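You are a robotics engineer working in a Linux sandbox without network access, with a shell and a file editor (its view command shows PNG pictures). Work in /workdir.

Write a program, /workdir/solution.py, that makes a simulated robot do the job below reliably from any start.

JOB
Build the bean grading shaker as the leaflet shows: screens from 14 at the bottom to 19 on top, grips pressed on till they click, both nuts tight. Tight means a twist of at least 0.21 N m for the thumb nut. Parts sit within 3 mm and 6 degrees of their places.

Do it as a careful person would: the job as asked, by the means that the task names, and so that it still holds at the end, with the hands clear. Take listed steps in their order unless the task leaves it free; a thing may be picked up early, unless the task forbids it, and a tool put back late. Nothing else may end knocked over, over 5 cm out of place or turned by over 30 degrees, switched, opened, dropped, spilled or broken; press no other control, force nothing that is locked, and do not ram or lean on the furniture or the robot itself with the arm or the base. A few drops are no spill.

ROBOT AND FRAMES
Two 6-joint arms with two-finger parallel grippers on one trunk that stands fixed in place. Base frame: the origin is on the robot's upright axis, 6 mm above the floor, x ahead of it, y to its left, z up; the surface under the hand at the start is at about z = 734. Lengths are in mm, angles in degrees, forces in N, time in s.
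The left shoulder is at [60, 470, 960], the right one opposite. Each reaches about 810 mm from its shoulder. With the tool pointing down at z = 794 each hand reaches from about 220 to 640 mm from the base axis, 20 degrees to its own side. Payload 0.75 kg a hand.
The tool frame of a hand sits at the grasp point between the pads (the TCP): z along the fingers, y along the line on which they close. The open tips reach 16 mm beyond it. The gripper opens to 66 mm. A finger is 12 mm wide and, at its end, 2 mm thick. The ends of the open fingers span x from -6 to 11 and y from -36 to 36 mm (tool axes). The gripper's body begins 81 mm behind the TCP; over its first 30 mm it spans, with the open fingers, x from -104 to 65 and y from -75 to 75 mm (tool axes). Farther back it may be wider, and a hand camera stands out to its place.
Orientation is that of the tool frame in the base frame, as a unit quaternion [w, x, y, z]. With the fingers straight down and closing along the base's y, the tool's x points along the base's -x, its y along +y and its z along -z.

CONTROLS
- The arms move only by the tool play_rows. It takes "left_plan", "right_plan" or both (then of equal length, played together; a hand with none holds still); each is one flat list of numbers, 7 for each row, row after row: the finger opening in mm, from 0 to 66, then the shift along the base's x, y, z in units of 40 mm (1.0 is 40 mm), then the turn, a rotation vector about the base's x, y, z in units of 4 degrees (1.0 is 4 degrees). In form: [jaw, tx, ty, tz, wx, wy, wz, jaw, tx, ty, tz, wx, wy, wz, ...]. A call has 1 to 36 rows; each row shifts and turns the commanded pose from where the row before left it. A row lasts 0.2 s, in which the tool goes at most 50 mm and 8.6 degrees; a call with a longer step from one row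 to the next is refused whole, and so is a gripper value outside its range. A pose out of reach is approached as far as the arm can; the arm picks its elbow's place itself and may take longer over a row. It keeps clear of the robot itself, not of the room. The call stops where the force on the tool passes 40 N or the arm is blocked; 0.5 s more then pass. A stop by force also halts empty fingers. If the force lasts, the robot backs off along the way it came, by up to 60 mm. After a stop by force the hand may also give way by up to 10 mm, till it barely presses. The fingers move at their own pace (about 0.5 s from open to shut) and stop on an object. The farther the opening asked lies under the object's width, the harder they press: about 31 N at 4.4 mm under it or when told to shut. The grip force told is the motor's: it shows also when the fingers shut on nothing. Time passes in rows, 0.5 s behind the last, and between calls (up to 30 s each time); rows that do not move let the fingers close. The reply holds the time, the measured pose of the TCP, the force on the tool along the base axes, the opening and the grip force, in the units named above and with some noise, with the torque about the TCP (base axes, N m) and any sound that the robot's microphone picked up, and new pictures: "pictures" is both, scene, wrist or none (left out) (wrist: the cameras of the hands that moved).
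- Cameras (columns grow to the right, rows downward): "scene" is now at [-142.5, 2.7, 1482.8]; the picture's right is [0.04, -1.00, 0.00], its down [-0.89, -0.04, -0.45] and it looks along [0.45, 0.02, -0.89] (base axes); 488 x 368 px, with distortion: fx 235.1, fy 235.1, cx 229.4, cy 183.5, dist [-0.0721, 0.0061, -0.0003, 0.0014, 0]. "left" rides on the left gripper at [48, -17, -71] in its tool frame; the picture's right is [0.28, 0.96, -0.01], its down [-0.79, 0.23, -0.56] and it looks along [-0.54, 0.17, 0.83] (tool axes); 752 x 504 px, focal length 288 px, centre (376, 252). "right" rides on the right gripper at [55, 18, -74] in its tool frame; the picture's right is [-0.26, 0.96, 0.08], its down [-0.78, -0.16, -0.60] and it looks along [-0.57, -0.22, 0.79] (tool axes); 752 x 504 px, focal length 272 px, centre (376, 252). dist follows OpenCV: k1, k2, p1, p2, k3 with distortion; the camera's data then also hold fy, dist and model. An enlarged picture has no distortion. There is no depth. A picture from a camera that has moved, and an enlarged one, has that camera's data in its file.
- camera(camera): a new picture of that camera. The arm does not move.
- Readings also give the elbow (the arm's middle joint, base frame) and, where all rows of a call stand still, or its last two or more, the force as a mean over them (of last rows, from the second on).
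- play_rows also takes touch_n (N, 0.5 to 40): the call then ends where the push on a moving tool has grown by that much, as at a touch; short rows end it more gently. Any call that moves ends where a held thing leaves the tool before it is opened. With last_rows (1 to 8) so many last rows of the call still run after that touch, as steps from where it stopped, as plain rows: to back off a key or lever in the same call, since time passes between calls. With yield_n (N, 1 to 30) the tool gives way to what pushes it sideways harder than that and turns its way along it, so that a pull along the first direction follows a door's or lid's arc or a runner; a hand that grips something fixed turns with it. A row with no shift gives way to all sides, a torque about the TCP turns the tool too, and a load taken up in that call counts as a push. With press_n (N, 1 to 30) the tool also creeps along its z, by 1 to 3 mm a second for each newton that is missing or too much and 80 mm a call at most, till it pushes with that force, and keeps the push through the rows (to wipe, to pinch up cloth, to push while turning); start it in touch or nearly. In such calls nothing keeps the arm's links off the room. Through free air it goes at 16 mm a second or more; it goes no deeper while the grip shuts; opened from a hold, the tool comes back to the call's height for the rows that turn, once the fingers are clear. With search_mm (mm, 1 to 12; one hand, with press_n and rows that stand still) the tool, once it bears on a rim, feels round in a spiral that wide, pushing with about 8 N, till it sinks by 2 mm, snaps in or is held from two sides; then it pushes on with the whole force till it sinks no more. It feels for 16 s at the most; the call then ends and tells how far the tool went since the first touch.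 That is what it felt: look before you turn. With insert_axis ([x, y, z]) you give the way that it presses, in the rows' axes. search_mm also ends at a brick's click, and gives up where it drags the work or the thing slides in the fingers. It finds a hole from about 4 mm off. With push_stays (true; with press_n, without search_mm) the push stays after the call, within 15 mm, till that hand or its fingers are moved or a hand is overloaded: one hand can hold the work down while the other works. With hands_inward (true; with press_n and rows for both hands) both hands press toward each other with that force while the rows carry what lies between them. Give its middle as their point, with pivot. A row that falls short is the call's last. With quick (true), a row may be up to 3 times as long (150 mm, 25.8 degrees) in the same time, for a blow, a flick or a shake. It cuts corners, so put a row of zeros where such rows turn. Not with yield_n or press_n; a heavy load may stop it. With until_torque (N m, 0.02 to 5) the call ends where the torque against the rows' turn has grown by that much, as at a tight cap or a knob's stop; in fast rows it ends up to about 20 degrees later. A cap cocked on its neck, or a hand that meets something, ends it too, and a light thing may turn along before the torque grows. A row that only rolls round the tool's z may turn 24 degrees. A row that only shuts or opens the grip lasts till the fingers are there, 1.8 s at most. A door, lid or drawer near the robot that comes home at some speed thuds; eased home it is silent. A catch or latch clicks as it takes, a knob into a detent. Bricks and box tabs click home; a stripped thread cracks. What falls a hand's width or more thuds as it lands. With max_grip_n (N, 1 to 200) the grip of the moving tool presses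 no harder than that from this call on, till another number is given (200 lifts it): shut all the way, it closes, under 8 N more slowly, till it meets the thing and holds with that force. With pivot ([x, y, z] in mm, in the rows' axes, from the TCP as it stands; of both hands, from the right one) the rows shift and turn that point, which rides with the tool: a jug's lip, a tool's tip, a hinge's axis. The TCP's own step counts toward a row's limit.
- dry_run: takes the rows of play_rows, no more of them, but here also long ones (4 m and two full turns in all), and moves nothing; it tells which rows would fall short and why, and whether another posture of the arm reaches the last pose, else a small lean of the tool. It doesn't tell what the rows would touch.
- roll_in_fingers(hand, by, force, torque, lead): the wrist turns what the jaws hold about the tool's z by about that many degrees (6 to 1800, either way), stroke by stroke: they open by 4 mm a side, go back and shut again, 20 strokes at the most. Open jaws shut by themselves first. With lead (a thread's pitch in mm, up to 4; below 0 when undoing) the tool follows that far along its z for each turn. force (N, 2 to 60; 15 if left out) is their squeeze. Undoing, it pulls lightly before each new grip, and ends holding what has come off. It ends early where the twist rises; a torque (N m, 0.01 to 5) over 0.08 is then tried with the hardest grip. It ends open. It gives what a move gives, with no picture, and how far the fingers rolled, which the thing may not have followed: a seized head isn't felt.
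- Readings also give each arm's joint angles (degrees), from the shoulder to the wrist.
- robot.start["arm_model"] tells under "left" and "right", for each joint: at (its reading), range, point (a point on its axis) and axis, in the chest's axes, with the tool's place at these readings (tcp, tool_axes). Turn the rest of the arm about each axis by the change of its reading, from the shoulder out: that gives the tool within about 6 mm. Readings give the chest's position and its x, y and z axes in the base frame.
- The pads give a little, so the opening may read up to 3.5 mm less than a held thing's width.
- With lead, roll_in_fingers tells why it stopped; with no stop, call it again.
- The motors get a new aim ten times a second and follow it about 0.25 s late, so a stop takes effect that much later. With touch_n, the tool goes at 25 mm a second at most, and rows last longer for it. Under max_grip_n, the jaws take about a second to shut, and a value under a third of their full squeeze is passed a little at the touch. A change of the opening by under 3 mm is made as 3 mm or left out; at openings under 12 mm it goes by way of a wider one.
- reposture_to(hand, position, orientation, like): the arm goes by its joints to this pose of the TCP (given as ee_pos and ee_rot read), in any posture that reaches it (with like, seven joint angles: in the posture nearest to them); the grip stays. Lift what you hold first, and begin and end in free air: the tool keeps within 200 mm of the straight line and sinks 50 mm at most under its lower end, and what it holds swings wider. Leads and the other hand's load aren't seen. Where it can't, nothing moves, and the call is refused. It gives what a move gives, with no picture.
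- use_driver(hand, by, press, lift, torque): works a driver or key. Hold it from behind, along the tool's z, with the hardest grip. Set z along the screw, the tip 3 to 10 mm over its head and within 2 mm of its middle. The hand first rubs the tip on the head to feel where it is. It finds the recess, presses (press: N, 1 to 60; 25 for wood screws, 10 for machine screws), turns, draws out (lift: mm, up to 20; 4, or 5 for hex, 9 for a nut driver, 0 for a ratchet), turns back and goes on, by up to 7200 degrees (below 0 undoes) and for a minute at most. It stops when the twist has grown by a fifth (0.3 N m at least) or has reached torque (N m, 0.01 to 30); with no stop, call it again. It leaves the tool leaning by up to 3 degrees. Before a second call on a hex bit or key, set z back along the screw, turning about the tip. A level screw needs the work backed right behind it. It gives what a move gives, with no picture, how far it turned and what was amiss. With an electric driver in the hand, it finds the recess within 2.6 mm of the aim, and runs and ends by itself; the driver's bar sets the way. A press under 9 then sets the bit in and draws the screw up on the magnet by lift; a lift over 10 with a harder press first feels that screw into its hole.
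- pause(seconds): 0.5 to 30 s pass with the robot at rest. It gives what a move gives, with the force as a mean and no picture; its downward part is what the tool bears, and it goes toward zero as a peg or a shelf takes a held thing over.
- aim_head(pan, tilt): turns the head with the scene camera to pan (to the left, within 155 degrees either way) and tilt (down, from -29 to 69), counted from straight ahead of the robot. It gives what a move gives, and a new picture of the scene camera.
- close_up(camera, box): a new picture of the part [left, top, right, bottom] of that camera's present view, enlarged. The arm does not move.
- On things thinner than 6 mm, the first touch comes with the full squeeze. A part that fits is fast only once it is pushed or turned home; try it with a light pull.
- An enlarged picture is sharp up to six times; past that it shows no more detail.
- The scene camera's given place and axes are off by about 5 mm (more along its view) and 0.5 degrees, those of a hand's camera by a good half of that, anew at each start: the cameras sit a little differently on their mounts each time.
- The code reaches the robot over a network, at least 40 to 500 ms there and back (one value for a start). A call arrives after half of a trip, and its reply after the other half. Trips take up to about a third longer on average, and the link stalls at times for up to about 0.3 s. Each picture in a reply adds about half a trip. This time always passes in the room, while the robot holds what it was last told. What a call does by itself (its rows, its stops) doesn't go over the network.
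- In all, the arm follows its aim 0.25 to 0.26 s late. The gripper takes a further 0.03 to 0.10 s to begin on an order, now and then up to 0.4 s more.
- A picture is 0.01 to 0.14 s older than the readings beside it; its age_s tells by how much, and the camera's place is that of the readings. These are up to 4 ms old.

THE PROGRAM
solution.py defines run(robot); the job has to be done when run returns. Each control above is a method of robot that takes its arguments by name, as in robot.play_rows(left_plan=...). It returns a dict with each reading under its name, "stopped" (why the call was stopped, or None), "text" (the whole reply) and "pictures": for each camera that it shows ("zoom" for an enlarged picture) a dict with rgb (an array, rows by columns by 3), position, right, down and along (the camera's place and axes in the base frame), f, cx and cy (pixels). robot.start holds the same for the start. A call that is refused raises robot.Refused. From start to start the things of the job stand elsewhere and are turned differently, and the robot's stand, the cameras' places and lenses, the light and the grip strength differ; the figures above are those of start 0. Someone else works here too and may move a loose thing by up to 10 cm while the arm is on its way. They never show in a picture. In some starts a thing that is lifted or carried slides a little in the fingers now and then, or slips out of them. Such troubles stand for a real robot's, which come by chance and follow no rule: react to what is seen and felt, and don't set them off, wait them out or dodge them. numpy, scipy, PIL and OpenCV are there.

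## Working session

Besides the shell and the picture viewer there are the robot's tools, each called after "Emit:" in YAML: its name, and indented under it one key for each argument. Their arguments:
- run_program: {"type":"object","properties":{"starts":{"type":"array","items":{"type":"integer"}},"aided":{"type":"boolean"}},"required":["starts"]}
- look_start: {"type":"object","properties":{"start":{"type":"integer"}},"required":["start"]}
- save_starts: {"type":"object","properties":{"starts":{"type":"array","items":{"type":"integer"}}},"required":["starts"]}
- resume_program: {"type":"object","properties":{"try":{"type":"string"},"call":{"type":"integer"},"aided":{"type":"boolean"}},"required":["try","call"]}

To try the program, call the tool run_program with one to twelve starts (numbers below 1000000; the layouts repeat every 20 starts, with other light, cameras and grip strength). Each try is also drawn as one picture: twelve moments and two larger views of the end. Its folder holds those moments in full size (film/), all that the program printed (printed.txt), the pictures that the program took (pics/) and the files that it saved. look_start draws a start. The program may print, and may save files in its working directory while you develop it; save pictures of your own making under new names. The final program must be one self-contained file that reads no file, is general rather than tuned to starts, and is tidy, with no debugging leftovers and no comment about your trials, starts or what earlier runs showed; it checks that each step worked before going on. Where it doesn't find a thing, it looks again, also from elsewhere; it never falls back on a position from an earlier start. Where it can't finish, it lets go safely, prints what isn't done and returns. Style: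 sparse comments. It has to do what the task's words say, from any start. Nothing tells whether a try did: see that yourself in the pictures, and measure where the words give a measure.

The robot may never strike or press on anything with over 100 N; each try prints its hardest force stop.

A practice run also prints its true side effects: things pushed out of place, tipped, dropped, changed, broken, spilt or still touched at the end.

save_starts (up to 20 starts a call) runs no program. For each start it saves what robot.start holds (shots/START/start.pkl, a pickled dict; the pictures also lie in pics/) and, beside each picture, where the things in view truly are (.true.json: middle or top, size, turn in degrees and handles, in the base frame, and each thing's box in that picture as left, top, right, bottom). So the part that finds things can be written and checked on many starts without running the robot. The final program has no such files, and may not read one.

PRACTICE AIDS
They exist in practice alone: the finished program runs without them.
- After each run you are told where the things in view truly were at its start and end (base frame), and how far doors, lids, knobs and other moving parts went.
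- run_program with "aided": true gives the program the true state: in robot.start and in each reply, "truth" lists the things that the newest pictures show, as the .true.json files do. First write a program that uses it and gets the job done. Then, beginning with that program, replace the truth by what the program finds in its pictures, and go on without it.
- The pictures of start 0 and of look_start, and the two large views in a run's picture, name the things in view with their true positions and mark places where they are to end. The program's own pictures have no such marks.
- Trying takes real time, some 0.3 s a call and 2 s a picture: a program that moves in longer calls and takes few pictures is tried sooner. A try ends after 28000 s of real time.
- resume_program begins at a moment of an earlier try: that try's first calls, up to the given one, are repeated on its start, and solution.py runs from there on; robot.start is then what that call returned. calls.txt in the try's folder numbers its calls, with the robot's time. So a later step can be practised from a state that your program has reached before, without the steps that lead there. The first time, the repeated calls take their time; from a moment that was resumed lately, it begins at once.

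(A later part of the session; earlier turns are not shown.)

```bash
cd /workdir && ls && wc -l src/*.py exp/*.py && cat src/a_kin.py src/c_parts.py src/d_arm.py
```

```text
__pycache__
exp
mk.sh
mont.py
pics
runs
shots
solution.py
src
start0
   119 src/a_kin.py
   337 src/b_vision.py
   133 src/c_parts.py
   177 src/d_arm.py
   145 src/e_find.py
   134 src/f_cell.py
   251 src/g_plan.py
   175 src/h_job.py
     9 exp/dbg.py
    13 exp/dev.py
    12 exp/e1.py
    35 exp/e2.py
    22 exp/e3.py
    20 exp/e4.py
    41 exp/e5.py
    13 exp/e6.py
    57 exp/e7.py
     4 exp/e8.py
    16 exp/e9.py
    20 exp/geo0.py
    29 exp/h0.py
    13 exp/mont.py
     8 exp/off.py
    18 exp/plot.py
    19 exp/t1.py
    36 exp/t10.py
    14 exp/t11.py
    17 exp/t12.py
    18 exp/t13.py
    52 exp/t2.py
    24 exp/t3.py
    36 exp/t4.py
     7 exp/t5.py
    10 exp/t6.py
    30 exp/t7.py
    15 exp/t8.py
    14 exp/t9.py
    74 exp/trace.py
  2167 total
from contextlib import suppress
from functools import cached_property
from itertools import product

import cv2
import numpy as np
from scipy.ndimage import binary_erosion, binary_opening
from scipy.sparse.csgraph import dijkstra
from scipy.spatial import ConvexHull, KDTree
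from scipy.spatial.distance import cdist
from scipy.spatial.transform import Rotation

X, Y, Z = np.eye(3)
rad, deg = np.radians, np.degrees
norm, inv = np.linalg.norm, np.linalg.inv


def unit(v):
    v = np.asarray(v, float)
    return v / np.maximum(norm(v, axis=-1, keepdims=True), 1e-12)


def rot(vec):
    return Rotation.from_rotvec(vec).as_matrix()


def rotvec(R):
    return Rotation.from_matrix(R[:3, :3]).as_rotvec()


def pose(p=(0, 0, 0), R=None):
    T = np.eye(4)
    T[:3, 3] = p
    if R is not None:
        T[:3, :3] = R
    return T


def apply(T, P):
    return np.asarray(P, float) @ T[:3, :3].T + T[:3, 3]


def rz(a):
    c, s = np.cos(a), np.sin(a)
    return np.array([[c, -s, 0], [s, c, 0], [0, 0, 1]])


def ry(a):
    c, s = np.cos(a), np.sin(a)
    return np.array([[c, 0, s], [0, 1, 0], [-s, 0, c]])


DOWN = ry(np.pi)


def wrap(a):
    return (a + np.pi) % (2 * np.pi) - np.pi


def blend(A, B, t):
    return pose(A[:3, 3] + t * (B[:3, 3] - A[:3, 3]), rot(t * rotvec(B[:3, :3] @ A[:3, :3].T)) @ A[:3, :3])


def gap(A, B):
    """Distance in mm and angle in degrees between two poses."""
    return norm(A[:3, 3] - B[:3, 3]), deg(norm(rotvec(A[:3, :3] @ B[:3, :3].T)))


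def shifted(T, d):
    return pose(T[:3, 3] + d, T[:3, :3])


UPPER, FORE, HAND, CRANK = 305.85, 300.0, 199.85, rad(11.227)
Q_MIN, Q_MAX = rad([-110, -80, 24, -130, 12, -175]), rad([110, 72, 160, 130, 126, 175])
SHOULDER = {'left': np.array([60., 470, 960]), 'right': np.array([60., -470, 960])}


def chain(side, q):
    """Elbow, wrist, tool pose and joint axes for six joint angles."""
    A = rz(q[0])
    B = A @ ry(q[1] + q[2])
    C = B @ rz(q[3]) @ ry(q[4])
    elbow = SHOULDER[side] + UPPER * (A @ ry(q[1] + CRANK))[:, 2]
    wrist = elbow + FORE * B[:, 2]
    axes = np.array([Z, A[:, 1], A[:, 1], B[:, 2], C[:, 1], C[:, 2]])
    return elbow, wrist, pose(wrist + HAND * C[:, 2], C @ rz(q[5])), axes


def forward(side, q):
    return chain(side, q)[2]


def jacobian(side, q):
    elbow, wrist, T, axes = chain(side, q)
    points = np.array([SHOULDER[side], SHOULDER[side], elbow, wrist, wrist, wrist])
    return np.vstack([np.cross(axes, T[:3, 3] - points).T, axes.T])


def carry(frame, about):
    """Turns a small world motion about one pose's origin into a motion in another pose's axes."""
    R, d = frame[:3, :3].T, frame[:3, 3] - about[:3, 3]
    return np.block([[R, R @ np.cross(np.eye(3), d).T], [0 * R, R]])


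def allowed(q, margin):
    return bool(np.all((q > Q_MIN + rad(margin)) & (q < Q_MAX - rad(margin))))


def inverse(side, T, margin=0.0):
    """Joint angles with the elbow up and the wrist unflipped; with a margin, None where they are out of range."""
    w = T[:3, 3] - HAND * T[:3, 2] - SHOULDER[side]
    bend = np.arccos(np.clip((w @ w - UPPER ** 2 - FORE ** 2) / (2 * UPPER * FORE), -1, 1))
    q0 = np.arctan2(w[1], w[0])
    q1 = np.arctan2(np.hypot(w[0], w[1]), w[2]) - np.arctan2(FORE * np.sin(bend), UPPER + FORE * np.cos(bend)) - CRANK
    q2 = bend + CRANK
    M = (rz(q0) @ ry(q1 + q2)).T @ T[:3, :3]
    q = np.array([q0, q1, q2, np.arctan2(M[1, 2], M[0, 2]), np.arccos(np.clip(M[2, 2], -1, 1)),
                  np.arctan2(M[2, 1], -M[2, 0])])
    return q if margin is None or allowed(q, margin) else None


# ---------------------------------------------------------------- the kit and the hand

ROD_X, ROD_TOP, ROD_STEP, PIN_X, PIN_TOP, BOARD = 65.6, 278.8, 238.0, 100.2, 37.6, 15.9
RIM, WALL, DRUM, SPIGOT = 47.9, 2.4, 34.7, 7.2
PROFILES = {
    'screen': [(0, 0, 0), (43, 0, 0), (45, SPIGOT, 0), (RIM, SPIGOT, 1), (RIM, DRUM, 1), (RIM - WALL, DRUM, 1),
               (RIM - WALL, 9.4, 1), (0, 9.4, 0)],
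    'pan': [(0, 0, 0), (43, 0, 0), (45, SPIGOT, 0), (RIM, SPIGOT, 1), (RIM, DRUM, 1), (RIM - WALL, DRUM, 1),
            (RIM - WALL, 8, 0), (0, 8, 0)],
    'lid': [(0, 0, 0), (43, 0, 0), (45, SPIGOT, 0), (RIM, SPIGOT, 0), (RIM, 10.4, 1), (11.1, 10.4, 1),
            (11.1, 30.2, 1), (0, 30.2, 0)],
    'buffer': [(3.9, 0, 0), (10.45, 0, 1), (10.45, 14.8, 1), (3.9, 14.8, 1), (3.9, 0, 0)],
    'nut': [(3.7, 0, 0), (13.35, 0, 1), (13.35, 14.9, 1), (3.7, 14.9, 1), (3.7, 0, 0)],
    'grip': [(0, 20, 0), (4.8, 20, 0), (4.8, 0, 1), (12.5, 0, 1), (12.5, 24, 0), (15.5, 29, 0), (15.5, 43, 0),
             (12, 48, 1), (0, 48, 0)],
    'ring': [(48.4, BOARD, 0), (48.4, 25, 1), (45.6, 25, 1), (45.6, BOARD, 0)],
    'rod': [(6.65, BOARD, 0), (6.65, ROD_STEP, 1), (3.6, ROD_STEP, 1), (3.6, ROD_TOP - .9, 0), (2.7, ROD_TOP, 1),
            (0, ROD_TOP, 0)],
    'pin': [(4.75, BOARD, 0), (4.75, PIN_TOP - 2.4, 0), (3.3, PIN_TOP, 1), (0, PIN_TOP, 0)],
    'hole': [(4.3, 13, 1), (4.3, 0, 0)]}


def shapes_of(kind, scale):
    def lathe(name, x=0.0):
        return Lathe(np.array(PROFILES[name]) * [scale, scale, 1], x * scale)

    def slab(x, y, z):
        return box(*np.array([(-x, x), (-y, y), (0, z)]) * scale, BOX_LINES)

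    if kind == 'bar':
        return [slab(81.7, 12.55, 13), lathe('hole', -ROD_X), lathe('hole', ROD_X)]
    if kind == 'base':
        return [slab(120.2, 59.2, BOARD), lathe('ring'), lathe('rod', -ROD_X), lathe('rod', ROD_X),
                lathe('pin', -PIN_X), lathe('pin', PIN_X)]
    return [lathe(kind)]


KIT = [('pan', 'catch pan', 'pale'), ('screen', 'screen 14', 'blue'), ('screen', 'screen 15', 'red'),
       ('screen', 'screen 16', 'yellow'), ('screen', 'screen 17', 'green'), ('screen', 'screen 18', 'dark'),
       ('screen', 'screen 19', 'pale'), ('base', 'base', 'wood'), ('lid', 'lid', 'pale'), ('bar', 'clamp bar', 'pale'),
       ('grip', 'grip', 'dark'), ('grip', 'grip', 'dark'), ('buffer', 'buffer', 'red'), ('buffer', 'buffer', 'red'),
       ('nut', 'thumb nut', 'yellow'), ('nut', 'thumb nut', 'yellow')]
TABLE = 738.0  # The work frame is laid through the table top; each arm's place in it is measured.


def rings(*rows):
    a = np.linspace(0, 2 * np.pi, 24, endpoint=False)
    return np.vstack([np.c_[r * np.cos(a), r * np.sin(a), z + 0 * a] for r, z in rows])


# Points that show a part's own colour, and points that are much darker.
SKINS = {
    'pan': (rings((48, 14), (48, 30), (45.4, 18), (45.4, 29)), None),
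    'screen': (rings((48, 14), (48, 30), (45.4, 18), (45.4, 29)), None),
    'base': (rings((20, 16), (35, 16), (55, 16)), None),
    'lid': (rings((28, 10.5), (40, 10.5)), rings((6, 30.3))),
    'bar': (np.array([(x, y, 13.1) for x in range(-50, 51, 10) for y in (-6, 6)]), None),
    'grip': (rings((12.6, 7), (12.6, 17), (15.6, 34), (15.6, 41), (8, 48.1)), None),
    'buffer': (rings((7.5, 14.9), (10.5, 8)), rings((1.5, 14.9))),
    'nut': (rings((9, 15), (13.4, 8)), rings((1.5, 15)))}


# The width between the pads, and how high over a part's foot the fingertips stay.
HOLDS = {'pan': (WALL, 14), 'screen': (WALL, 14), 'lid': (22.2, 13.5), 'bar': (25.1, 2), 'grip': (31, 26),
         'buffer': (20.9, 2.5), 'nut': (26.7, 2.5)}


class Part(Frame):
    def __init__(self, kind, name, colour, scale, T):
        super().__init__(T)
        self.kind, self.name, self.colour = kind, name, colour
        self.sure = {'nut': .75, 'buffer': .75, 'base': .45, 'bar': .55}.get(kind, .6)
        self.resize(scale)

    def resize(self, scale):
        self.scale, self.shapes = scale, shapes_of(self.kind, scale)
        self.points = np.vstack([s.cloud(6) for s in self.shapes])
        self.height = self.points[:, 2].max()
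        self.radius = np.abs(self.points[:, 1]).max()
        self.width = HOLDS.get(self.kind, (0,))[0] * scale
        self.hull = self.shapes[0] if self.kind == 'bar' else prism(self.radius, (0, self.height))

    @property
    def middle(self):
        return apply(self.T, Z * self.height / 2)

    def footing(self, spots):
        """How far spots on the table lie outside the part's outline."""
        d = (spots - self.middle) * [1, 1, 0]
        half = self.points[:, 0].max() - self.radius
        return norm(d - np.outer(np.clip(d @ self.T[:3, 0], -half, half), self.T[:3, 0]), axis=1) - self.radius

    def resting(self, tilt, yaw):
        """The pose in which it lies on a top at height 0, with its middle over the origin."""
        R = rz(rad(yaw)) @ rot(X * rad(tilt))
        middle = R[:, 2] * self.height / 2
        return pose([-middle[0], -middle[1], -(self.points @ R[2]).min()], R)

    def rests(self, fallen=False):
        if self.kind == 'base':
            return [self.resting(0, yaw) for yaw in range(-135, -44, 3)]
        if self.kind == 'bar':
            return [shifted(self.resting(0, yaw), 5 * Z) for yaw in range(-180, 0, 4)]
        if self.kind == 'grip':
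            return [self.resting(0, 0), self.resting(180, 0)] + [self.resting(84, yaw) for yaw in range(0, 360, 15)]
        if self.kind in ('nut', 'buffer') and fallen:
            return [self.resting(0, 0)] + [self.resting(90, yaw) for yaw in range(0, 180, 20)]
        return [self.resting(0, 0)]

    def sliding(self, mm, degrees):
        """Its freedom on the table; the bar may also lean on its ribs."""
        lean = self.kind == 'bar'
        return Free(self, [mm, mm, lean * min(mm, 4)], [lean * degrees, lean * degrees, degrees], pose(self.middle))


def finger(sign):
    rows = [(16, -4, 10.5, -.3, 2.5), (-30, -19, 19, 3.8, 23), (-50, -27, 28, 5.8, 27), (-72, -20, 20, 8, 27)]
    return Hull([(x, sign * y, z) for z, x0, x1, y0, y1 in rows for x in (x0, x1) for y in (y0, y1)])


def prism(radius, zs):
    a = np.arange(12) * np.pi / 6
    return Hull([(x, y, z) for x, y in 1.02 * radius * np.c_[np.cos(a), np.sin(a)] for z in zs])


def hand_body(mount):
    lens = apply(mount, box((-14, 14), (-14, 14), (-24, -1)).corners)
    arm = [(x, mount[1, 3] + y, -108) for x in (20, 60) for y in (-12, 12)]
    motor = [(x, y, z) for x, z in ((20, -94), (20, -143), (-104, -94), (-120, -111), (-120, -143)) for y in (-25, 25)]
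    return [box((-22, 22), (-77, 77), (-95, -72)), box((-36, 33), (-77, 77), (-103, -93)),
            Hull(motor), prism(45, (-235, -140)), Hull(np.vstack([lens, arm]))]


# ---------------------------------------------------------------- one arm

# Spread of the joint offsets, the sag, the camera's mount and the shoulder's place against the work.
ERROR_SPREAD = np.r_[rad([.8, 1, 1, 2.2, 2.5, 2.5]), rad([.01, .3, .5, 2, 2, 2]), 3, 3, 3, rad([.3, .3, .3]),
                     8, 8, 10, rad([.3, .3, .6])]
STIFFNESS = 1000 * np.array([43, 265, 227, 35, 37, 10.])
WORK = pose([450, 0, 800])


def camera_pose(picture):
    U, _, V = np.linalg.svd(np.array([picture['right'], picture['down'], picture['along']]).T)
    return pose(picture['position'], U @ V)


def read_pose(reply, side):
    return pose(reply[side + '_ee_pos'], Rotation.from_quat(np.roll(reply[side + '_ee_rot'], -1)).as_matrix())


def twist(x):
    return pose(x[:3], rot(x[3:6]))


def own_weight(side, q):
    elbow, wrist, T, axes = chain(side, q)
    S = SHOULDER[side]
    levers = np.array([.3 * S + .7 * elbow, (elbow + wrist) / 2, apply(T, [-8, 0, -115])])[:, None] \
        - [S, S, elbow, wrist, wrist, wrist]
    masses = np.array([[.8] * 2 + [0] * 4, [.75] * 3 + [0] * 3, [.9] * 6])
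    return 9.81e-3 * np.sum(masses * (levers[..., 0] * axes[:, 1] - levers[..., 1] * axes[:, 0]), 0)


def friction_band(side, q):
    """How far the command has to lead each joint to move it backward (first row) or forward."""
    load = own_weight(side, q)
    middle = -load * [0, .185, .1, 1.2, .3, 0]
    half = [.13, .32, .4, .1, .13, .2] + np.abs(load) * [0, .088, 0, 0, 0, 0]
    return rad([middle - half, middle + half])


def forearm_pose(tool, q):
    return pose(apply(tool, -HAND * Z), rz(q[0]) @ ry(q[1] + q[2] + np.pi))


class Trouble(Exception):
    pass


class Arm:
    def __init__(self, robot, side):
        self.robot, self.side, self.sign = robot, side, 1 if side == 'left' else -1
        self.mount = inv(read_pose(robot.start, side)) @ camera_pose(robot.start['pictures'][side])
        self.tool = Frame(np.eye(4), None, hand_body(self.mount))
        self.fingers = [Frame(np.eye(4), self.tool, [finger(sign)]) for sign in (-1, 1)]
        self.camera = Frame(self.mount, self.tool)
        self.error, self.sightings, self.trim = np.zeros(24), [], np.eye(4)
        self.forearm = Frame(np.eye(4), None, [prism(42, (0, 115)), prism(28, (115, FORE))])
        self.links = [self.tool, self.forearm, *self.fingers]
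        self.jaw, self.held, self.bias, self.heard = 66.0, None, np.zeros(6), ''
        self.corners = np.vstack([s.corners for link in (self.tool, *self.fingers) for s in link.shapes])
        self.read(robot.start)
        self.sync()

    def sync(self):
        """Makes the commanded pose the measured one."""
        self.aim = read_pose(self.reply, self.side)
        position, orientation, like = (self.reply[self.side + key] for key in ('_ee_pos', '_ee_rot', '_joint angles'))
        with suppress(self.robot.Refused):
            self.read(self.robot.reposture_to(hand=self.side, position=position, orientation=orientation, like=like))

    def read(self, reply):
        self.reply = reply
        self.heard += str(reply.get('heard') or '')
        self.q = inverse(self.side, read_pose(reply, self.side), None)
        self.width = reply[self.side + '_gripper_width']
        self.force, self.moment = (np.array(reply[self.side + key]) for key in ('_ft_force', '_moment'))
        self.tool.T = self.place(self.q)
        self.forearm.T = forearm_pose(self.tool.T, self.q)
        for frame, sign in zip(self.fingers, (-1, 1)):
            frame.local = pose(sign * Y * self.width / 2)

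    def modelled(self, q):
        e = self.error
        return WORK @ twist(e[18:]) @ inv(WORK) @ forward(self.side, q + e[:6] + e[6:12] * own_weight(self.side, q))

    def place(self, q):
        """Where the tool truly is at these joint readings."""
        return self.trim @ self.modelled(q)

    def solve(self, T, margin=4):
        """The joint readings at which the tool truly is at T, or None."""
        e = self.error
        q = inverse(self.side, WORK @ inv(self.trim @ WORK @ twist(e[18:])) @ T, margin - 5)
        if q is None:
            return None
        q = q - e[:6]
        q = q - e[6:12] * own_weight(self.side, q - e[6:12] * own_weight(self.side, q))
        return q if allowed(q, margin) else None

    def calibrate(self):
        """Fits the error model to the camera poses seen so far; returns the misfit."""
        for _ in range(5):
            H, b = np.diag(ERROR_SPREAD ** -2), -self.error / ERROR_SPREAD ** 2
            misfit = -b @ self.error
            for age, (q, seen, covariance) in enumerate(reversed(self.sightings)):
                T = self.modelled(q)
                C = T @ self.mount @ twist(self.error[12:])
                miss = inv(C) @ seen.T
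                miss = np.r_[miss[:3, 3], rotvec(miss)]
                J = carry(C, T) @ jacobian(self.side, q + self.error[:6])
                J = np.hstack([J, J * own_weight(self.side, q), np.eye(6), carry(C, WORK)])
                weight = np.linalg.inv(covariance + np.diag([.7] * 3 + [rad(.17)] * 3) ** 2 * (1 + age / 20))
                size = miss @ weight @ miss
                weight /= 1 + size / 20 if self.error.any() else 1
                H, b, misfit = H + J.T @ weight @ J, b + J.T @ weight @ miss, misfit + 20 * np.log1p(size / 20)
            self.error = self.error + np.linalg.solve(H, b)
        self.camera.local, self.trim = self.mount @ twist(self.error[12:]), np.eye(4)
        self.tool.T = self.place(self.q)
        return misfit

    def play(self, poses, **options):
        rows = []
        for T in poses:
            mm, degrees = gap(T, self.aim)
            n = int(max(mm / 48, degrees / 8.3)) + 1
            shift = np.round((T[:3, 3] - self.aim[:3, 3]) / n, 1)
            turn = np.round(deg(rotvec(T[:3, :3] @ self.aim[:3, :3].T)) / n, 2)
            rows += [[self.jaw, *shift / 40, *turn / 4]] * n
            self.aim = pose(self.aim[:3, 3] + n * shift, rot(n * rad(turn)) @ self.aim[:3, :3])
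        for i in range(0, len(rows), 36):
            plan = {self.side + '_plan': [float(v) for row in rows[i:i + 36] for v in row]}
            self.read(self.robot.play_rows(**plan, **options))
            if self.reply['stopped']:
                self.aim = read_pose(self.reply, self.side)
                raise Trouble(self.reply['stopped'])
            if 'out of reach' in self.reply['text']:
                self.sync()
                raise Trouble(f'the {self.side} arm fell short')

    def follow(self, path, pace=25, free=True, push=0, **options):
        """Moves through joint waypoints, leading each joint by its friction band and by a downward push in N."""
        if any(q is None for q in path):
            raise Trouble('a pose is out of reach')
        steps = [self.q]
        for goal in path:
            move = jacobian(self.side, (steps[-1] + goal) / 2) @ (goal - steps[-1])
            length = max(norm(move[:3]), 4.5 * deg(norm(move[3:])))
            steps += list(np.linspace(steps[-1], goal, int(length / pace) + 2)[1:])
        for _ in range(int(np.log2(1 + min(length, pace) / 6))):
            steps.insert(-1, (steps[-2] + steps[-1]) / 2)
        poses = []
        for a, b in zip(steps, steps[1:]):
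            way = np.sign(b - a) * (np.abs(b - a) > rad([.02, .02, .03, .08, .08, .15]))
            band = friction_band(self.side, b)
            lead = np.select([way < 0, way > 0], band, band.mean(0)) - push * jacobian(self.side, b)[2] / STIFFNESS
            poses.append(forward(self.side, b + self.bias + lead))
        self.play(poses + poses[-1:], **options)
        if free:
            self.bias = (self.bias + .35 * (steps[-1] - self.q).clip(-rad(.6), rad(.6))).clip(-rad(3), rad(3))

    def line(self, T, step=15):
        start = self.tool.T
        mm, degrees = gap(start, T)
        n = int(max(mm, 3 * degrees) / step) + 1
        return [self.solve(blend(start, T, (k + 1) / n), -3) for k in range(n)]

    def settle(self, T, within=1.0, tries=6):
        """Goes straight to T and corrects till the readings agree."""
        for _ in range(tries):
            if norm((T[:3, 3] - self.tool.p) * [1, 1, .5]) < within and gap(T, self.tool.T)[1] < .4 + .5 * within:
                break
            self.follow(self.line(T), 15)

    def grip(self, opening, **options):
        self.jaw = float(np.clip(opening, 0, 66))
        self.play([self.aim] * 2, **options)
```

```bash
cd /workdir && cat src/b_vision.py src/e_find.py
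```

```text
# ---------------------------------------------------------------- shapes and edge fitting

def along(a, b, step):
    n = max(1, int(norm(b - a) / step))
    t = (np.arange(n)[:, None] + .5) / n
    return a + t * (b - a), np.tile(unit(b - a), (n, 1))


class Lathe:
    """A solid of revolution; profile rows are (radius, height, makes a visible crease)."""

    def __init__(self, profile, x=0.0):
        self.profile = np.array(profile, float)
        self.at = np.array([x, 0, 0.])
        r, z = self.profile[:, :2].T
        self.middle = self.at + Z * (z.min() + z.max()) / 2
        self.reach = np.hypot(r.max(), np.ptp(z) / 2)

    def edges(self, eye, step):
        out = []
        e = eye - self.at
        for r, z, crease in self.profile:
            if crease:
                a = np.linspace(0, 2 * np.pi, max(10, int(2 * np.pi * r / step)), endpoint=False)
                c, s = np.cos(a), np.sin(a)
                out.append((self.at + np.c_[r * c, r * s, z + 0 * a], np.c_[-s, c, 0 * a]))
        for (r0, z0, _), (r1, z1, _) in zip(self.profile, self.profile[1:]):
            if z1 - z0 < .3 * step:
                continue
            c = (r0 + (r1 - r0) / (z1 - z0) * (e[2] - z0)) / max(np.hypot(e[0], e[1]), 1e-6)
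            for sign in (-1, 1) if abs(c) < .97 else ():
                a = np.arctan2(e[1], e[0]) + sign * np.arccos(c)
                u = np.array([np.cos(a), np.sin(a), 0])
                out.append(along(self.at + r0 * u + z0 * Z, self.at + r1 * u + z1 * Z, step))
        return out

    def blocks(self, P, D, grow):
        P = P - self.at
        hit = np.zeros(len(P), bool)
        least = .5 / norm(D, axis=1)
        with np.errstate(all='ignore'):
            for (r0, z0, _), (r1, z1, _) in zip(self.profile, self.profile[1:]):
                if z0 == z1:
                    t = (z0 - P[:, 2]) / D[:, 2]
                    r = norm(P[:, :2] + t[:, None] * D[:, :2], axis=1)
                    hit |= (t > least) & (t < 1) & (r > min(r0, r1)) & (r < max(r0, r1))
                    continue
                k = (r1 - r0) / (z1 - z0)
                r = r0 + k * (P[:, 2] - z0) + np.sign(z1 - z0) * grow
                a = D[:, 0] ** 2 + D[:, 1] ** 2 - (k * D[:, 2]) ** 2
                b = P[:, 0] * D[:, 0] + P[:, 1] * D[:, 1] - r * k * D[:, 2]
                root = np.sqrt(b * b - a * (P[:, 0] ** 2 + P[:, 1] ** 2 - r * r))
                for t in ((-b - root) / a, (-b + root) / a):
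                    z = P[:, 2] + t * D[:, 2]
                    hit |= (t > least) & (t < 1) & (z > min(z0, z1)) & (z < max(z0, z1))
        return hit

    def cloud(self, step):
        out = [np.zeros((0, 3))]
        for a, b in zip(self.profile, self.profile[1:]):
            if b[1] > a[1]:
                for r, z in np.linspace(a[:2], b[:2], 2 + int((b[1] - a[1]) / step))[int(a[1] > 0):]:
                    t = np.linspace(0, 2 * np.pi, max(6, int(2 * np.pi * r / step)), endpoint=False)
                    out.append(self.at + np.c_[r * np.cos(t), r * np.sin(t), z + 0 * t])
        return np.vstack(out)


class Hull:
    """A convex solid; lines are its visible edges as pairs of corner numbers."""

    def __init__(self, corners, lines=()):
        self.corners = np.array(corners, float)
        self.lines = lines
        self.planes = np.unique(ConvexHull(self.corners).equations.round(5), axis=0)
        self.middle = (self.corners.min(0) + self.corners.max(0)) / 2
        self.reach = norm(self.corners - self.middle, axis=1).max()

    def edges(self, eye, step):
        return [along(self.corners[i], self.corners[j], step) for i, j in self.lines]

    def distance(self, P):
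        return (P @ self.planes[:, :3].T + self.planes[:, 3]).max(1)

    def blocks(self, P, D, grow):
        if self.distance(P[:1] + D[:1])[0] < 8:
            return np.zeros(len(P), bool)
        d = P @ self.planes[:, :3].T + self.planes[:, 3] - grow
        v = D @ self.planes[:, :3].T + 1e-12
        t = -d / v
        return np.where(v < 0, t, 0).max(1).clip(0) < np.where(v > 0, t, 1).min(1).clip(None, 1)

    def cloud(self, step):
        return np.vstack([self.corners] + [P for P, _ in self.edges(None, step)])


BOX_LINES = [(i, i + k) for i in range(8) for k in (1, 2, 4) if not i & k]


def box(xs, ys, zs, lines=()):
    return Hull([(x, y, z) for x in xs for y in ys for z in zs], lines)


class Frame:
    def __init__(self, T, parent=None, shapes=(), name=''):
        self.local, self.parent, self.shapes, self.name = T, parent, shapes, name

    @property
    def T(self):
        return self.local if self.parent is None else self.parent.T @ self.local

    @T.setter
    def T(self, T):
        self.local = T if self.parent is None else inv(self.parent.T) @ T

    @property
    def p(self):
        return self.T[:3, 3].copy()

    def attach(self, parent):
        T = self.T
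        self.parent = parent
        self.T = T

    def rides_on(self, other):
        return self is other or (self.parent is not None and self.parent.rides_on(other))


class View(Frame):
    """A picture, fixed to the frame of its camera."""

    def __init__(self, picture, camera, blockers=()):
        super().__init__(np.eye(4), camera)
        self.blockers = blockers
        self.rgb = np.ascontiguousarray(picture['rgb'])
        self.smooth = cv2.GaussianBlur(self.rgb.astype(np.float32), (0, 0), .7)
        self.f = float(picture['f'])
        self.centre = np.array([picture['cx'] - .5, picture['cy'] - .5], np.float32)
        self.size = np.array(self.rgb.shape[1::-1])

    def freeze(self):
        """Keeps the picture where it was taken when the robot moves on."""
        self.attach(None)
        self.blockers = [Frame(inv(self.T) @ b.T, self, b.shapes) for b in self.blockers]
        return self

    def pixels(self, C):
        return self.f * C[..., :2] / np.maximum(C[..., 2:], 1) + self.centre

    def project(self, P):
        return self.pixels(apply(inv(self.T), P))

    def inside(self, uv, border=3):
        return np.all((uv > border) & (uv < self.size - 1 - border), axis=-1)

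    def on_level(self, uv, z):
        d = (np.asarray(uv, float) - self.centre) / self.f
        d = np.concatenate([d, np.ones_like(d[..., :1])], -1) @ self.T[:3, :3].T
        return self.p + d * ((z - self.p[2]) / d[..., 2:])

    def colours(self, uv):
        uv = np.asarray(uv, np.float32)
        flat = uv.reshape(-1, uv.shape[-2], 2)
        out = cv2.remap(self.smooth, flat, None, cv2.INTER_LINEAR, borderMode=cv2.BORDER_REPLICATE)
        return out.reshape(*uv.shape[:-1], 3)

    @cached_property
    def edge_map(self):
        """How far each pixel is from an edge, for eight edge directions."""
        root = np.sqrt(self.smooth + 12) * 22
        gx, gy = cv2.Sobel(root, -1, 1, 0) / 8, cv2.Sobel(root, -1, 0, 1) / 8
        best = np.argmax(gx * gx + gy * gy, 2)[..., None]
        gx, gy = np.take_along_axis(gx, best, 2)[..., 0], np.take_along_axis(gy, best, 2)[..., 0]
        low = max(1.5, 2.5 * np.median(np.hypot(gx, gy)))
        edge = cv2.Canny((gx * 50).astype(np.int16), (gy * 50).astype(np.int16), 50 * low, 90 * low, None, True) > 0
        angle = np.arctan2(gy, gx)
        masks = [edge & (np.abs(np.sin(angle - k * np.pi / 8)) < .33) for k in range(8)]
        return np.array([cv2.distanceTransform((~m).astype(np.uint8), cv2.DIST_L2, 3) for m in masks])

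    def nearness(self, uv, normal, spread):
        way = np.round(np.arctan2(normal[:, 1], normal[:, 0]) * 8 / np.pi).astype(int) % 8
        u, v = (uv[..., 0] + .5).astype(np.int32), (uv[..., 1] + .5).astype(np.int32)
        uc, vc = u.clip(0, self.size[0] - 1), v.clip(0, self.size[1] - 1)
        return np.where((u == uc) & (v == vc), 1 / (1 + (self.edge_map[way, vc, uc] / spread) ** 2), .35)


def unhidden(view, P, bodies):
    eye = view.p
    ok = view.inside(view.project(P)) & ((P - eye) @ view.T[:3, 2] > 15)
    for body in dict.fromkeys([*bodies, *view.blockers]) if ok.any() else ():
        back = inv(body.T)
        Q = apply(back, P)
        D = apply(back, eye) - Q
        for s in body.shapes:
            t = (np.sum((s.middle - Q) * D, 1) / np.sum(D * D, 1)).clip(0, 1)
            near = np.flatnonzero(ok & (norm(Q + t[:, None] * D - s.middle, axis=1) < s.reach + 1))
            if len(near):
                ok[near] = ~s.blocks(Q[near], D[near], -.03)
    return ok


def outline(view, body, others, spacing):
    """The body's unhidden edge points in the world, with their pixels and normals in the picture."""
    T = body.T
    e = apply(inv(T), view.p)
    lines = [line for s in body.shapes for line in s.edges(e, max(.6, spacing * norm(e - s.middle) / view.f))]
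    P = apply(T, np.vstack([a for a, _ in lines]))
    ok = unhidden(view, P, [body, *others])
    P, tangent = P[ok], np.vstack([b for _, b in lines])[ok] @ T[:3, :3].T
    uv = view.project(P)
    return P, uv, unit((view.project(P + .1 * tangent) - uv)[:, ::-1] * [1, -1])


def edge_candidates(view, uv, normal, reach, keep=5):
    """Offsets along each normal at which the colour changes, and how clearly."""
    s = np.arange(-reach - 1.5, reach + 1.6, .5)
    line = uv[:, None] + s[:, None] * normal[:, None]
    side = (normal[:, ::-1] * [1, -1])[:, None]
    c = sum(view.colours(line + k * side) for k in (-1.3, 0, 1.3)) / 3
    g = norm(c[:, 2:] - c[:, :-2], axis=2)
    clear = g * np.sqrt(130 / (c[:, 1:-1].mean(2) + 20))
    lo, mid, hi = g[:, :-2], g[:, 1:-1], g[:, 2:]
    peak = (mid > lo) & (mid >= hi)
    offset = s[2:-2] + .25 * (lo - hi) / np.minimum(lo - 2 * mid + hi, -1e-6) * peak
    strength = np.where(peak, (clear[:, 1:-1] - 2.5).clip(0), 0)
    best = np.argsort(-strength, 1)[:, :keep]
    strength = np.take_along_axis(strength, best, 1)
    return np.take_along_axis(offset, best, 1), strength / (strength + 6)


class Free:
    """A frame that a fit may move, with its spread in mm and degrees along the axes of `about`."""

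    def __init__(self, frame, mm, degrees, about=None):
        self.frame, self.first = frame, frame.local
        self.offset = np.eye(4) if about is None else inv(frame.T) @ about
        self.sigma = np.r_[np.ones(3) * mm, rad(np.ones(3) * degrees)] + 1e-6
        self.x = np.zeros(6)

    def set(self, x):
        self.x = x
        self.frame.local = self.first @ self.offset @ pose(x[:3], rot(x[3:])) @ inv(self.offset)

    def sign(self, view, body):
        return int(body.rides_on(self.frame)) - int(view.rides_on(self.frame))

    def slopes(self, P, g):
        A = self.frame.T @ self.offset
        R = A[:3, :3] @ rot(-self.x[3:])
        return np.c_[g @ R, np.cross(P - A[:3, 3], g) @ R]


def fit(pairs, frees, others, reaches=(6, 2.5), spacing=4):
    """Moves the free frames till the bodies' edges lie on the pictures' edges; returns their covariance."""
    prior = 1 / np.concatenate([f.sigma for f in frees]) ** 2
    H = np.diag(prior)
    for reach in reaches:
        seen = []
        for view, body in pairs:
            P, uv, n = outline(view, body, others, spacing)
            if len(P):
                offset, strength = edge_candidates(view, uv, n, reach)
                strength /= 1 + len(P) * (.04 * view.f / norm(P.mean(0) - view.p)) ** 2
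                seen.append((view, body, apply(inv(body.T), P), n, np.sum(uv * n, 1)[:, None] + offset, strength))
        for width in np.geomspace(reach * .6, max(.5, reach * .2), 5):
            x = np.concatenate([f.x for f in frees])
            H, b = np.diag(prior), -prior * x
            for view, body, local, n, targets, strength in seen:
                P, V = apply(body.T, local), view.T
                C = apply(inv(V), P)
                miss = targets - np.sum(view.pixels(C) * n, 1)[:, None]
                weight = strength / (1 + (miss / width) ** 2 / 2) ** 2
                pick = np.argmax(weight, 1)[:, None]
                miss, weight = np.take_along_axis(miss, pick, 1)[:, 0], np.take_along_axis(weight, pick, 1)[:, 0]
                depth = np.maximum(C[:, 2:], 10)
                g = (np.c_[n, -np.sum(n * C[:, :2] / depth, 1)] * view.f / depth) @ V[:3, :3].T
                signs = [f.sign(view, body) for f in frees]
                columns = np.flatnonzero(np.repeat(signs, 6))
                if len(columns):
                    J = np.hstack([s * f.slopes(P, g) for s, f in zip(signs, frees) if s])
                    H[np.ix_(columns, columns)] += J.T @ (J * weight[:, None])
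                    b[columns] += J.T @ (weight * miss)
            for f, part in zip(frees, (x + np.linalg.solve(H, b)).reshape(-1, 6)):
                f.set(part)
    return np.linalg.inv(H)


def support(pairs, others, within=1.3):
    """The share of the expected edge points that the pictures confirm, and their number."""
    good = []
    for view, body in pairs:
        P, uv, n = outline(view, body, others, 3)
        if len(P):
            offset, strength = edge_candidates(view, uv, n, within + 1, 2)
            good.append(((np.abs(offset) < within) & (strength > .2)).any(1))
    good = np.concatenate(good) if good else np.zeros(0)
    return (good.mean() if len(good) else 0.0), len(good)


def search(pairs, free, others, tries=3000, points=260, seed=0):
    """A coarse search over one frame's whole spread, by annealed sampling."""
    rng = np.random.default_rng(seed)
    free.set(np.zeros(6))
    A = free.frame.T @ free.offset
    groups = {}
    for view, body in pairs:
        if free.sign(view, body):
            P, _, n = outline(view, body, others, 4)
            groups.setdefault((view, free.sign(view, body)), []).append(np.c_[apply(inv(A), P), n])
    groups = {key: np.vstack(rows) for key, rows in groups.items()}
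    total = sum(len(rows) for rows in groups.values())
    if total < 8:
        return 0.0
    groups = {key: rows[rng.random(len(rows)) < points / total].astype(np.float32) for key, rows in groups.items()}
    total = sum(len(rows) for rows in groups.values())
    x = rng.normal(size=(tries, 6)) * free.sigma
    x[0] = 0
    for spread in (10, 7, 5, 3.5, 2.5, 1.8, 1.5):
        R = rot(x[:, 3:])
        score = np.zeros(len(x))
        for (view, sign), rows in groups.items():
            M = inv(view.T) @ A
            turn = R if sign > 0 else R.transpose(0, 2, 1)
            move = x[:, :3] if sign > 0 else -np.einsum('kij,kj->ki', turn, x[:, :3])
            C = rows[:, :3] @ (M[:3, :3] @ turn).transpose(0, 2, 1).astype(np.float32)
            C += apply(M, move)[:, None].astype(np.float32)
            score += view.nearness(view.pixels(C), rows[:, 3:], spread).sum(1) / total
        score -= .002 * np.sum((x / free.sigma) ** 2, 1)
        order = np.argsort(-score)
        best, top = x[order[0]], score[order[0]]
        elite = x[order[:tries // 40]]
        a, b, c = rng.integers(len(elite), size=(3, tries // 2))
        x = elite[a] + (elite[b] - elite[c]) * rng.uniform(0, .6, (len(a), 1))
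        x = np.vstack([elite, x + rng.normal(size=x.shape) * free.sigma * .012 * spread])
    free.set(best)
    return top



# ---------------------------------------------------------------- finding the parts

def stitch(views, f=950.):
    """One picture from several enlargements by the same camera."""
    low = np.min([-v.centre / v.f for v in views], 0) * f
    size = (np.max([(v.size - v.centre) / v.f for v in views], 0) * f - low).astype(int)
    total = np.zeros((size[1], size[0], 4), np.float32)
    for v in views:
        ramps = [np.minimum(np.arange(n) + .1, n - .9 - np.arange(n)).clip(0, 40) for n in v.size[::-1]]
        weight = np.outer(*ramps)[..., None] ** 2
        M = np.c_[np.eye(2) * f / v.f, -v.centre * f / v.f - low]
        total += cv2.warpAffine(np.dstack([v.rgb * weight, weight]).astype(np.float32), M, tuple(size.tolist()),
                                borderMode=cv2.BORDER_REPLICATE)
    rgb = (total[..., :3] / total[..., 3:] + .5).astype(np.uint8)
    return View({'rgb': rgb, 'f': f, 'cx': .5 - low[0], 'cy': .5 - low[1]}, views[0].parent)


HUES = {'red': (-30, 23, .36), 'yellow': (27, 70, .38), 'green': (90, 175, .21), 'blue': (190, 255, .27),
        'wood': (-5, 42, .14)}


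def coloured(rgb, grey, colour):
    """Which pixels have the named colour, judged against the grey of the table."""
    hsv = cv2.cvtColor((rgb / grey).astype(np.float32).reshape(1, -1, 3), cv2.COLOR_RGB2HSV)
    hue, saturation, value = hsv.reshape(rgb.shape).T
    if colour == 'dark':
        return ((value < .66) & (saturation < .45)).T
    if colour == 'pale':
        return ((value > .45) & (saturation < .3)).T
    low, high, least = HUES[colour]
    return (((hue - low) % 360 < high - low) & (saturation > least)).T


def table_spots(step, far=780):
    return np.array(list(product(np.arange(200, far, step), np.arange(-600, 540, step), [TABLE])))


def table_grey(view):
    spots = table_spots(15)
    return np.median(view.colours(view.project(spots[np.all(np.abs(spots[:, :2] - [470, -30]) < [200, 300], 1)])), 0)


def likeness(view, grey, part, others):
    """How well the colours at the part's place agree with the part, from 0 to 1."""
    def sample(points):
        P = apply(part.T, points * part.scale)
        P = P[unhidden(view, P, [part, *others])]
        return view.colours(view.project(P)) if len(P) > 3 else None

    skin, mark = SKINS[part.kind]
    skin = sample(skin)
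    if skin is None:
        return 0.0
    share = coloured(skin, grey, part.colour).mean()
    mark = None if mark is None or part.T[2, 2] < .7 else sample(mark)
    if mark is not None:
        share *= np.interp(np.median(mark.max(1)) / np.percentile(skin.max(1), 70), [.6, .85], [1, 0])
    floor = sample(rings(*[(r, 9.5) for r in range(22, 38, 2)])) if part.kind in ('screen', 'pan') else None
    if floor is not None:
        low, high = np.percentile(floor.mean(1), [12, 80])
        share *= (low < .7 * high) == (part.kind == 'screen')
    return share


def scan(view, grey, part, others, fallen):
    """The resting poses whose outline and colour suit the picture best."""
    spots = table_spots(4 if part.radius > 20 else 2.5)
    skin = SKINS[part.kind][0][::5] if part.radius > 20 else rings((6, 14))[::4]
    uv = view.project(spots[:, None] + skin * part.scale).round().astype(int).clip(0, view.size - 1)
    hits = coloured(view.smooth, grey, part.colour)[uv[..., 1], uv[..., 0]]
    spots = spots[hits.mean(1) > .45]
    for other in others:
        spots = spots[other.footing(spots) > .7 * part.radius]
    found, cells = [], (spots[:, :2] // 160) @ [100, 1]
    for cell in np.unique(cells):
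        here = spots[cells == cell]
        middle = here.mean(0)
        for rest in part.rests(fallen):
            part.T = shifted(rest, middle)
            P, _, normal = outline(view, part, [], {'base': 20, 'bar': 12}.get(part.kind, 3 + part.radius / 8))
            if len(P) > 10:
                score = view.nearness(view.project(P + (here - middle)[:, None]), normal, 3).mean(1)
                found += [(score[i], shifted(rest, here[i])) for i in peaks(score, here, 3)]
    found.sort(key=lambda item: -item[0])
    ends = np.array([apply(T, [(0, 0, 0), (0, 0, part.height)]).ravel() for _, T in found])
    return [found[i][1] for i in peaks(np.array([score for score, _ in found]), ends, 10)]


def peaks(score, places, count):
    score, out = score.copy(), []
    while len(out) < count and np.any(score > 0):
        out.append(np.argmax(score))
        score[norm(places - places[out[-1]], axis=1) < 14] = 0
    return out


def find(view, part, others, fallen=False):
    """Puts the part where the picture shows it; returns how sure that is, from 0 to 1."""
    grey, best = table_grey(view), (0.0, part.T)
    for T in scan(view, grey, part, others, fallen):
        part.T = T
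        if likeness(view, grey, part, others) < .25:
            continue
        fit([(view, part)], [part.sliding(4, 6)], others, (5, 2.5), 3)
        T = part.T
        if part.radius > 20:
            fit([(view, part)], [Free(part, 8, 0)], others, (4, 2.5), 3)
        share, count = support([(view, part)], others)
        best = max(best, (share * min(1, count / 25) * min(1, likeness(view, grey, part, others) / .78), T),
                   key=lambda item: item[0])
    part.T = best[1]
    return best[0]


def clutter(view, parts):
    """Points on all else that stands there, as tall as the picture lets it be, and the spots that aren't bare table."""
    def morph(mask, how, size):
        return cv2.morphologyEx(mask.astype(np.uint8), how, cv2.getStructuringElement(cv2.MORPH_ELLIPSE, (size, size)))

    def fill(mask, uv, value):
        cv2.fillConvexPoly(mask, cv2.convexHull(np.int32(uv)), value)

    plain = coloured(view.smooth, table_grey(view), 'pale')
    edges = view.edge_map.min(0) < 1
    _, labels, stats, _ = cv2.connectedComponentsWithStats(morph(plain & ~edges, cv2.MORPH_ERODE, 7))
    table, wider, known = np.zeros((3, *plain.shape), np.uint8)
    top = np.argwhere(labels == 1 + np.argmax(stats[1:, 4]))[:, ::-1]
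    fill(table, top, 1)
    fill(wider, np.vstack([top, top * [0, 1], top * [.85, 0]]), 1)
    for part in sorted(parts, key=lambda p: p.kind == 'bar'):
        ribs = part.kind == 'bar' and part.parent is None
        for shape in part.shapes[:1] if ribs else part.shapes:
            fill(known, view.project(apply(part.T, shape.cloud(5) * ([1.3, 3.5, 1] if ribs else 1))), 1 + ribs)
    unknown = morph(known, cv2.MORPH_DILATE, 11) == 0
    busy = morph(morph(edges & unknown, cv2.MORPH_CLOSE, 27) & unknown, cv2.MORPH_OPEN, 15)
    spots = table_spots(9, 850)
    grid = spots.reshape(len(np.unique(spots[:, 0])), -1, 1, 3) + np.arange(0, 290, 9)[:, None] * Z
    u, v = np.moveaxis(view.project(grid).round().astype(int).clip(0, view.size - 1), -1, 0)
    filled = np.cumprod(busy[v, u], 2) * morph(wider, cv2.MORPH_ERODE, 15)[v, u][..., :1]
    apart = np.min([part.footing(spots) for part in parts], 0).reshape(*grid.shape[:2], 1)
    filled = binary_opening(filled * (apart > 30), np.ones((2, 2, 3)))
    uneven = (table == 0) | (busy > 0) | (known == 2) | (unknown & ~plain)
    return grid[filled & ~binary_erosion(filled, border_value=1)], grid[:, :, 0][uneven[v, u][..., 0]]
```

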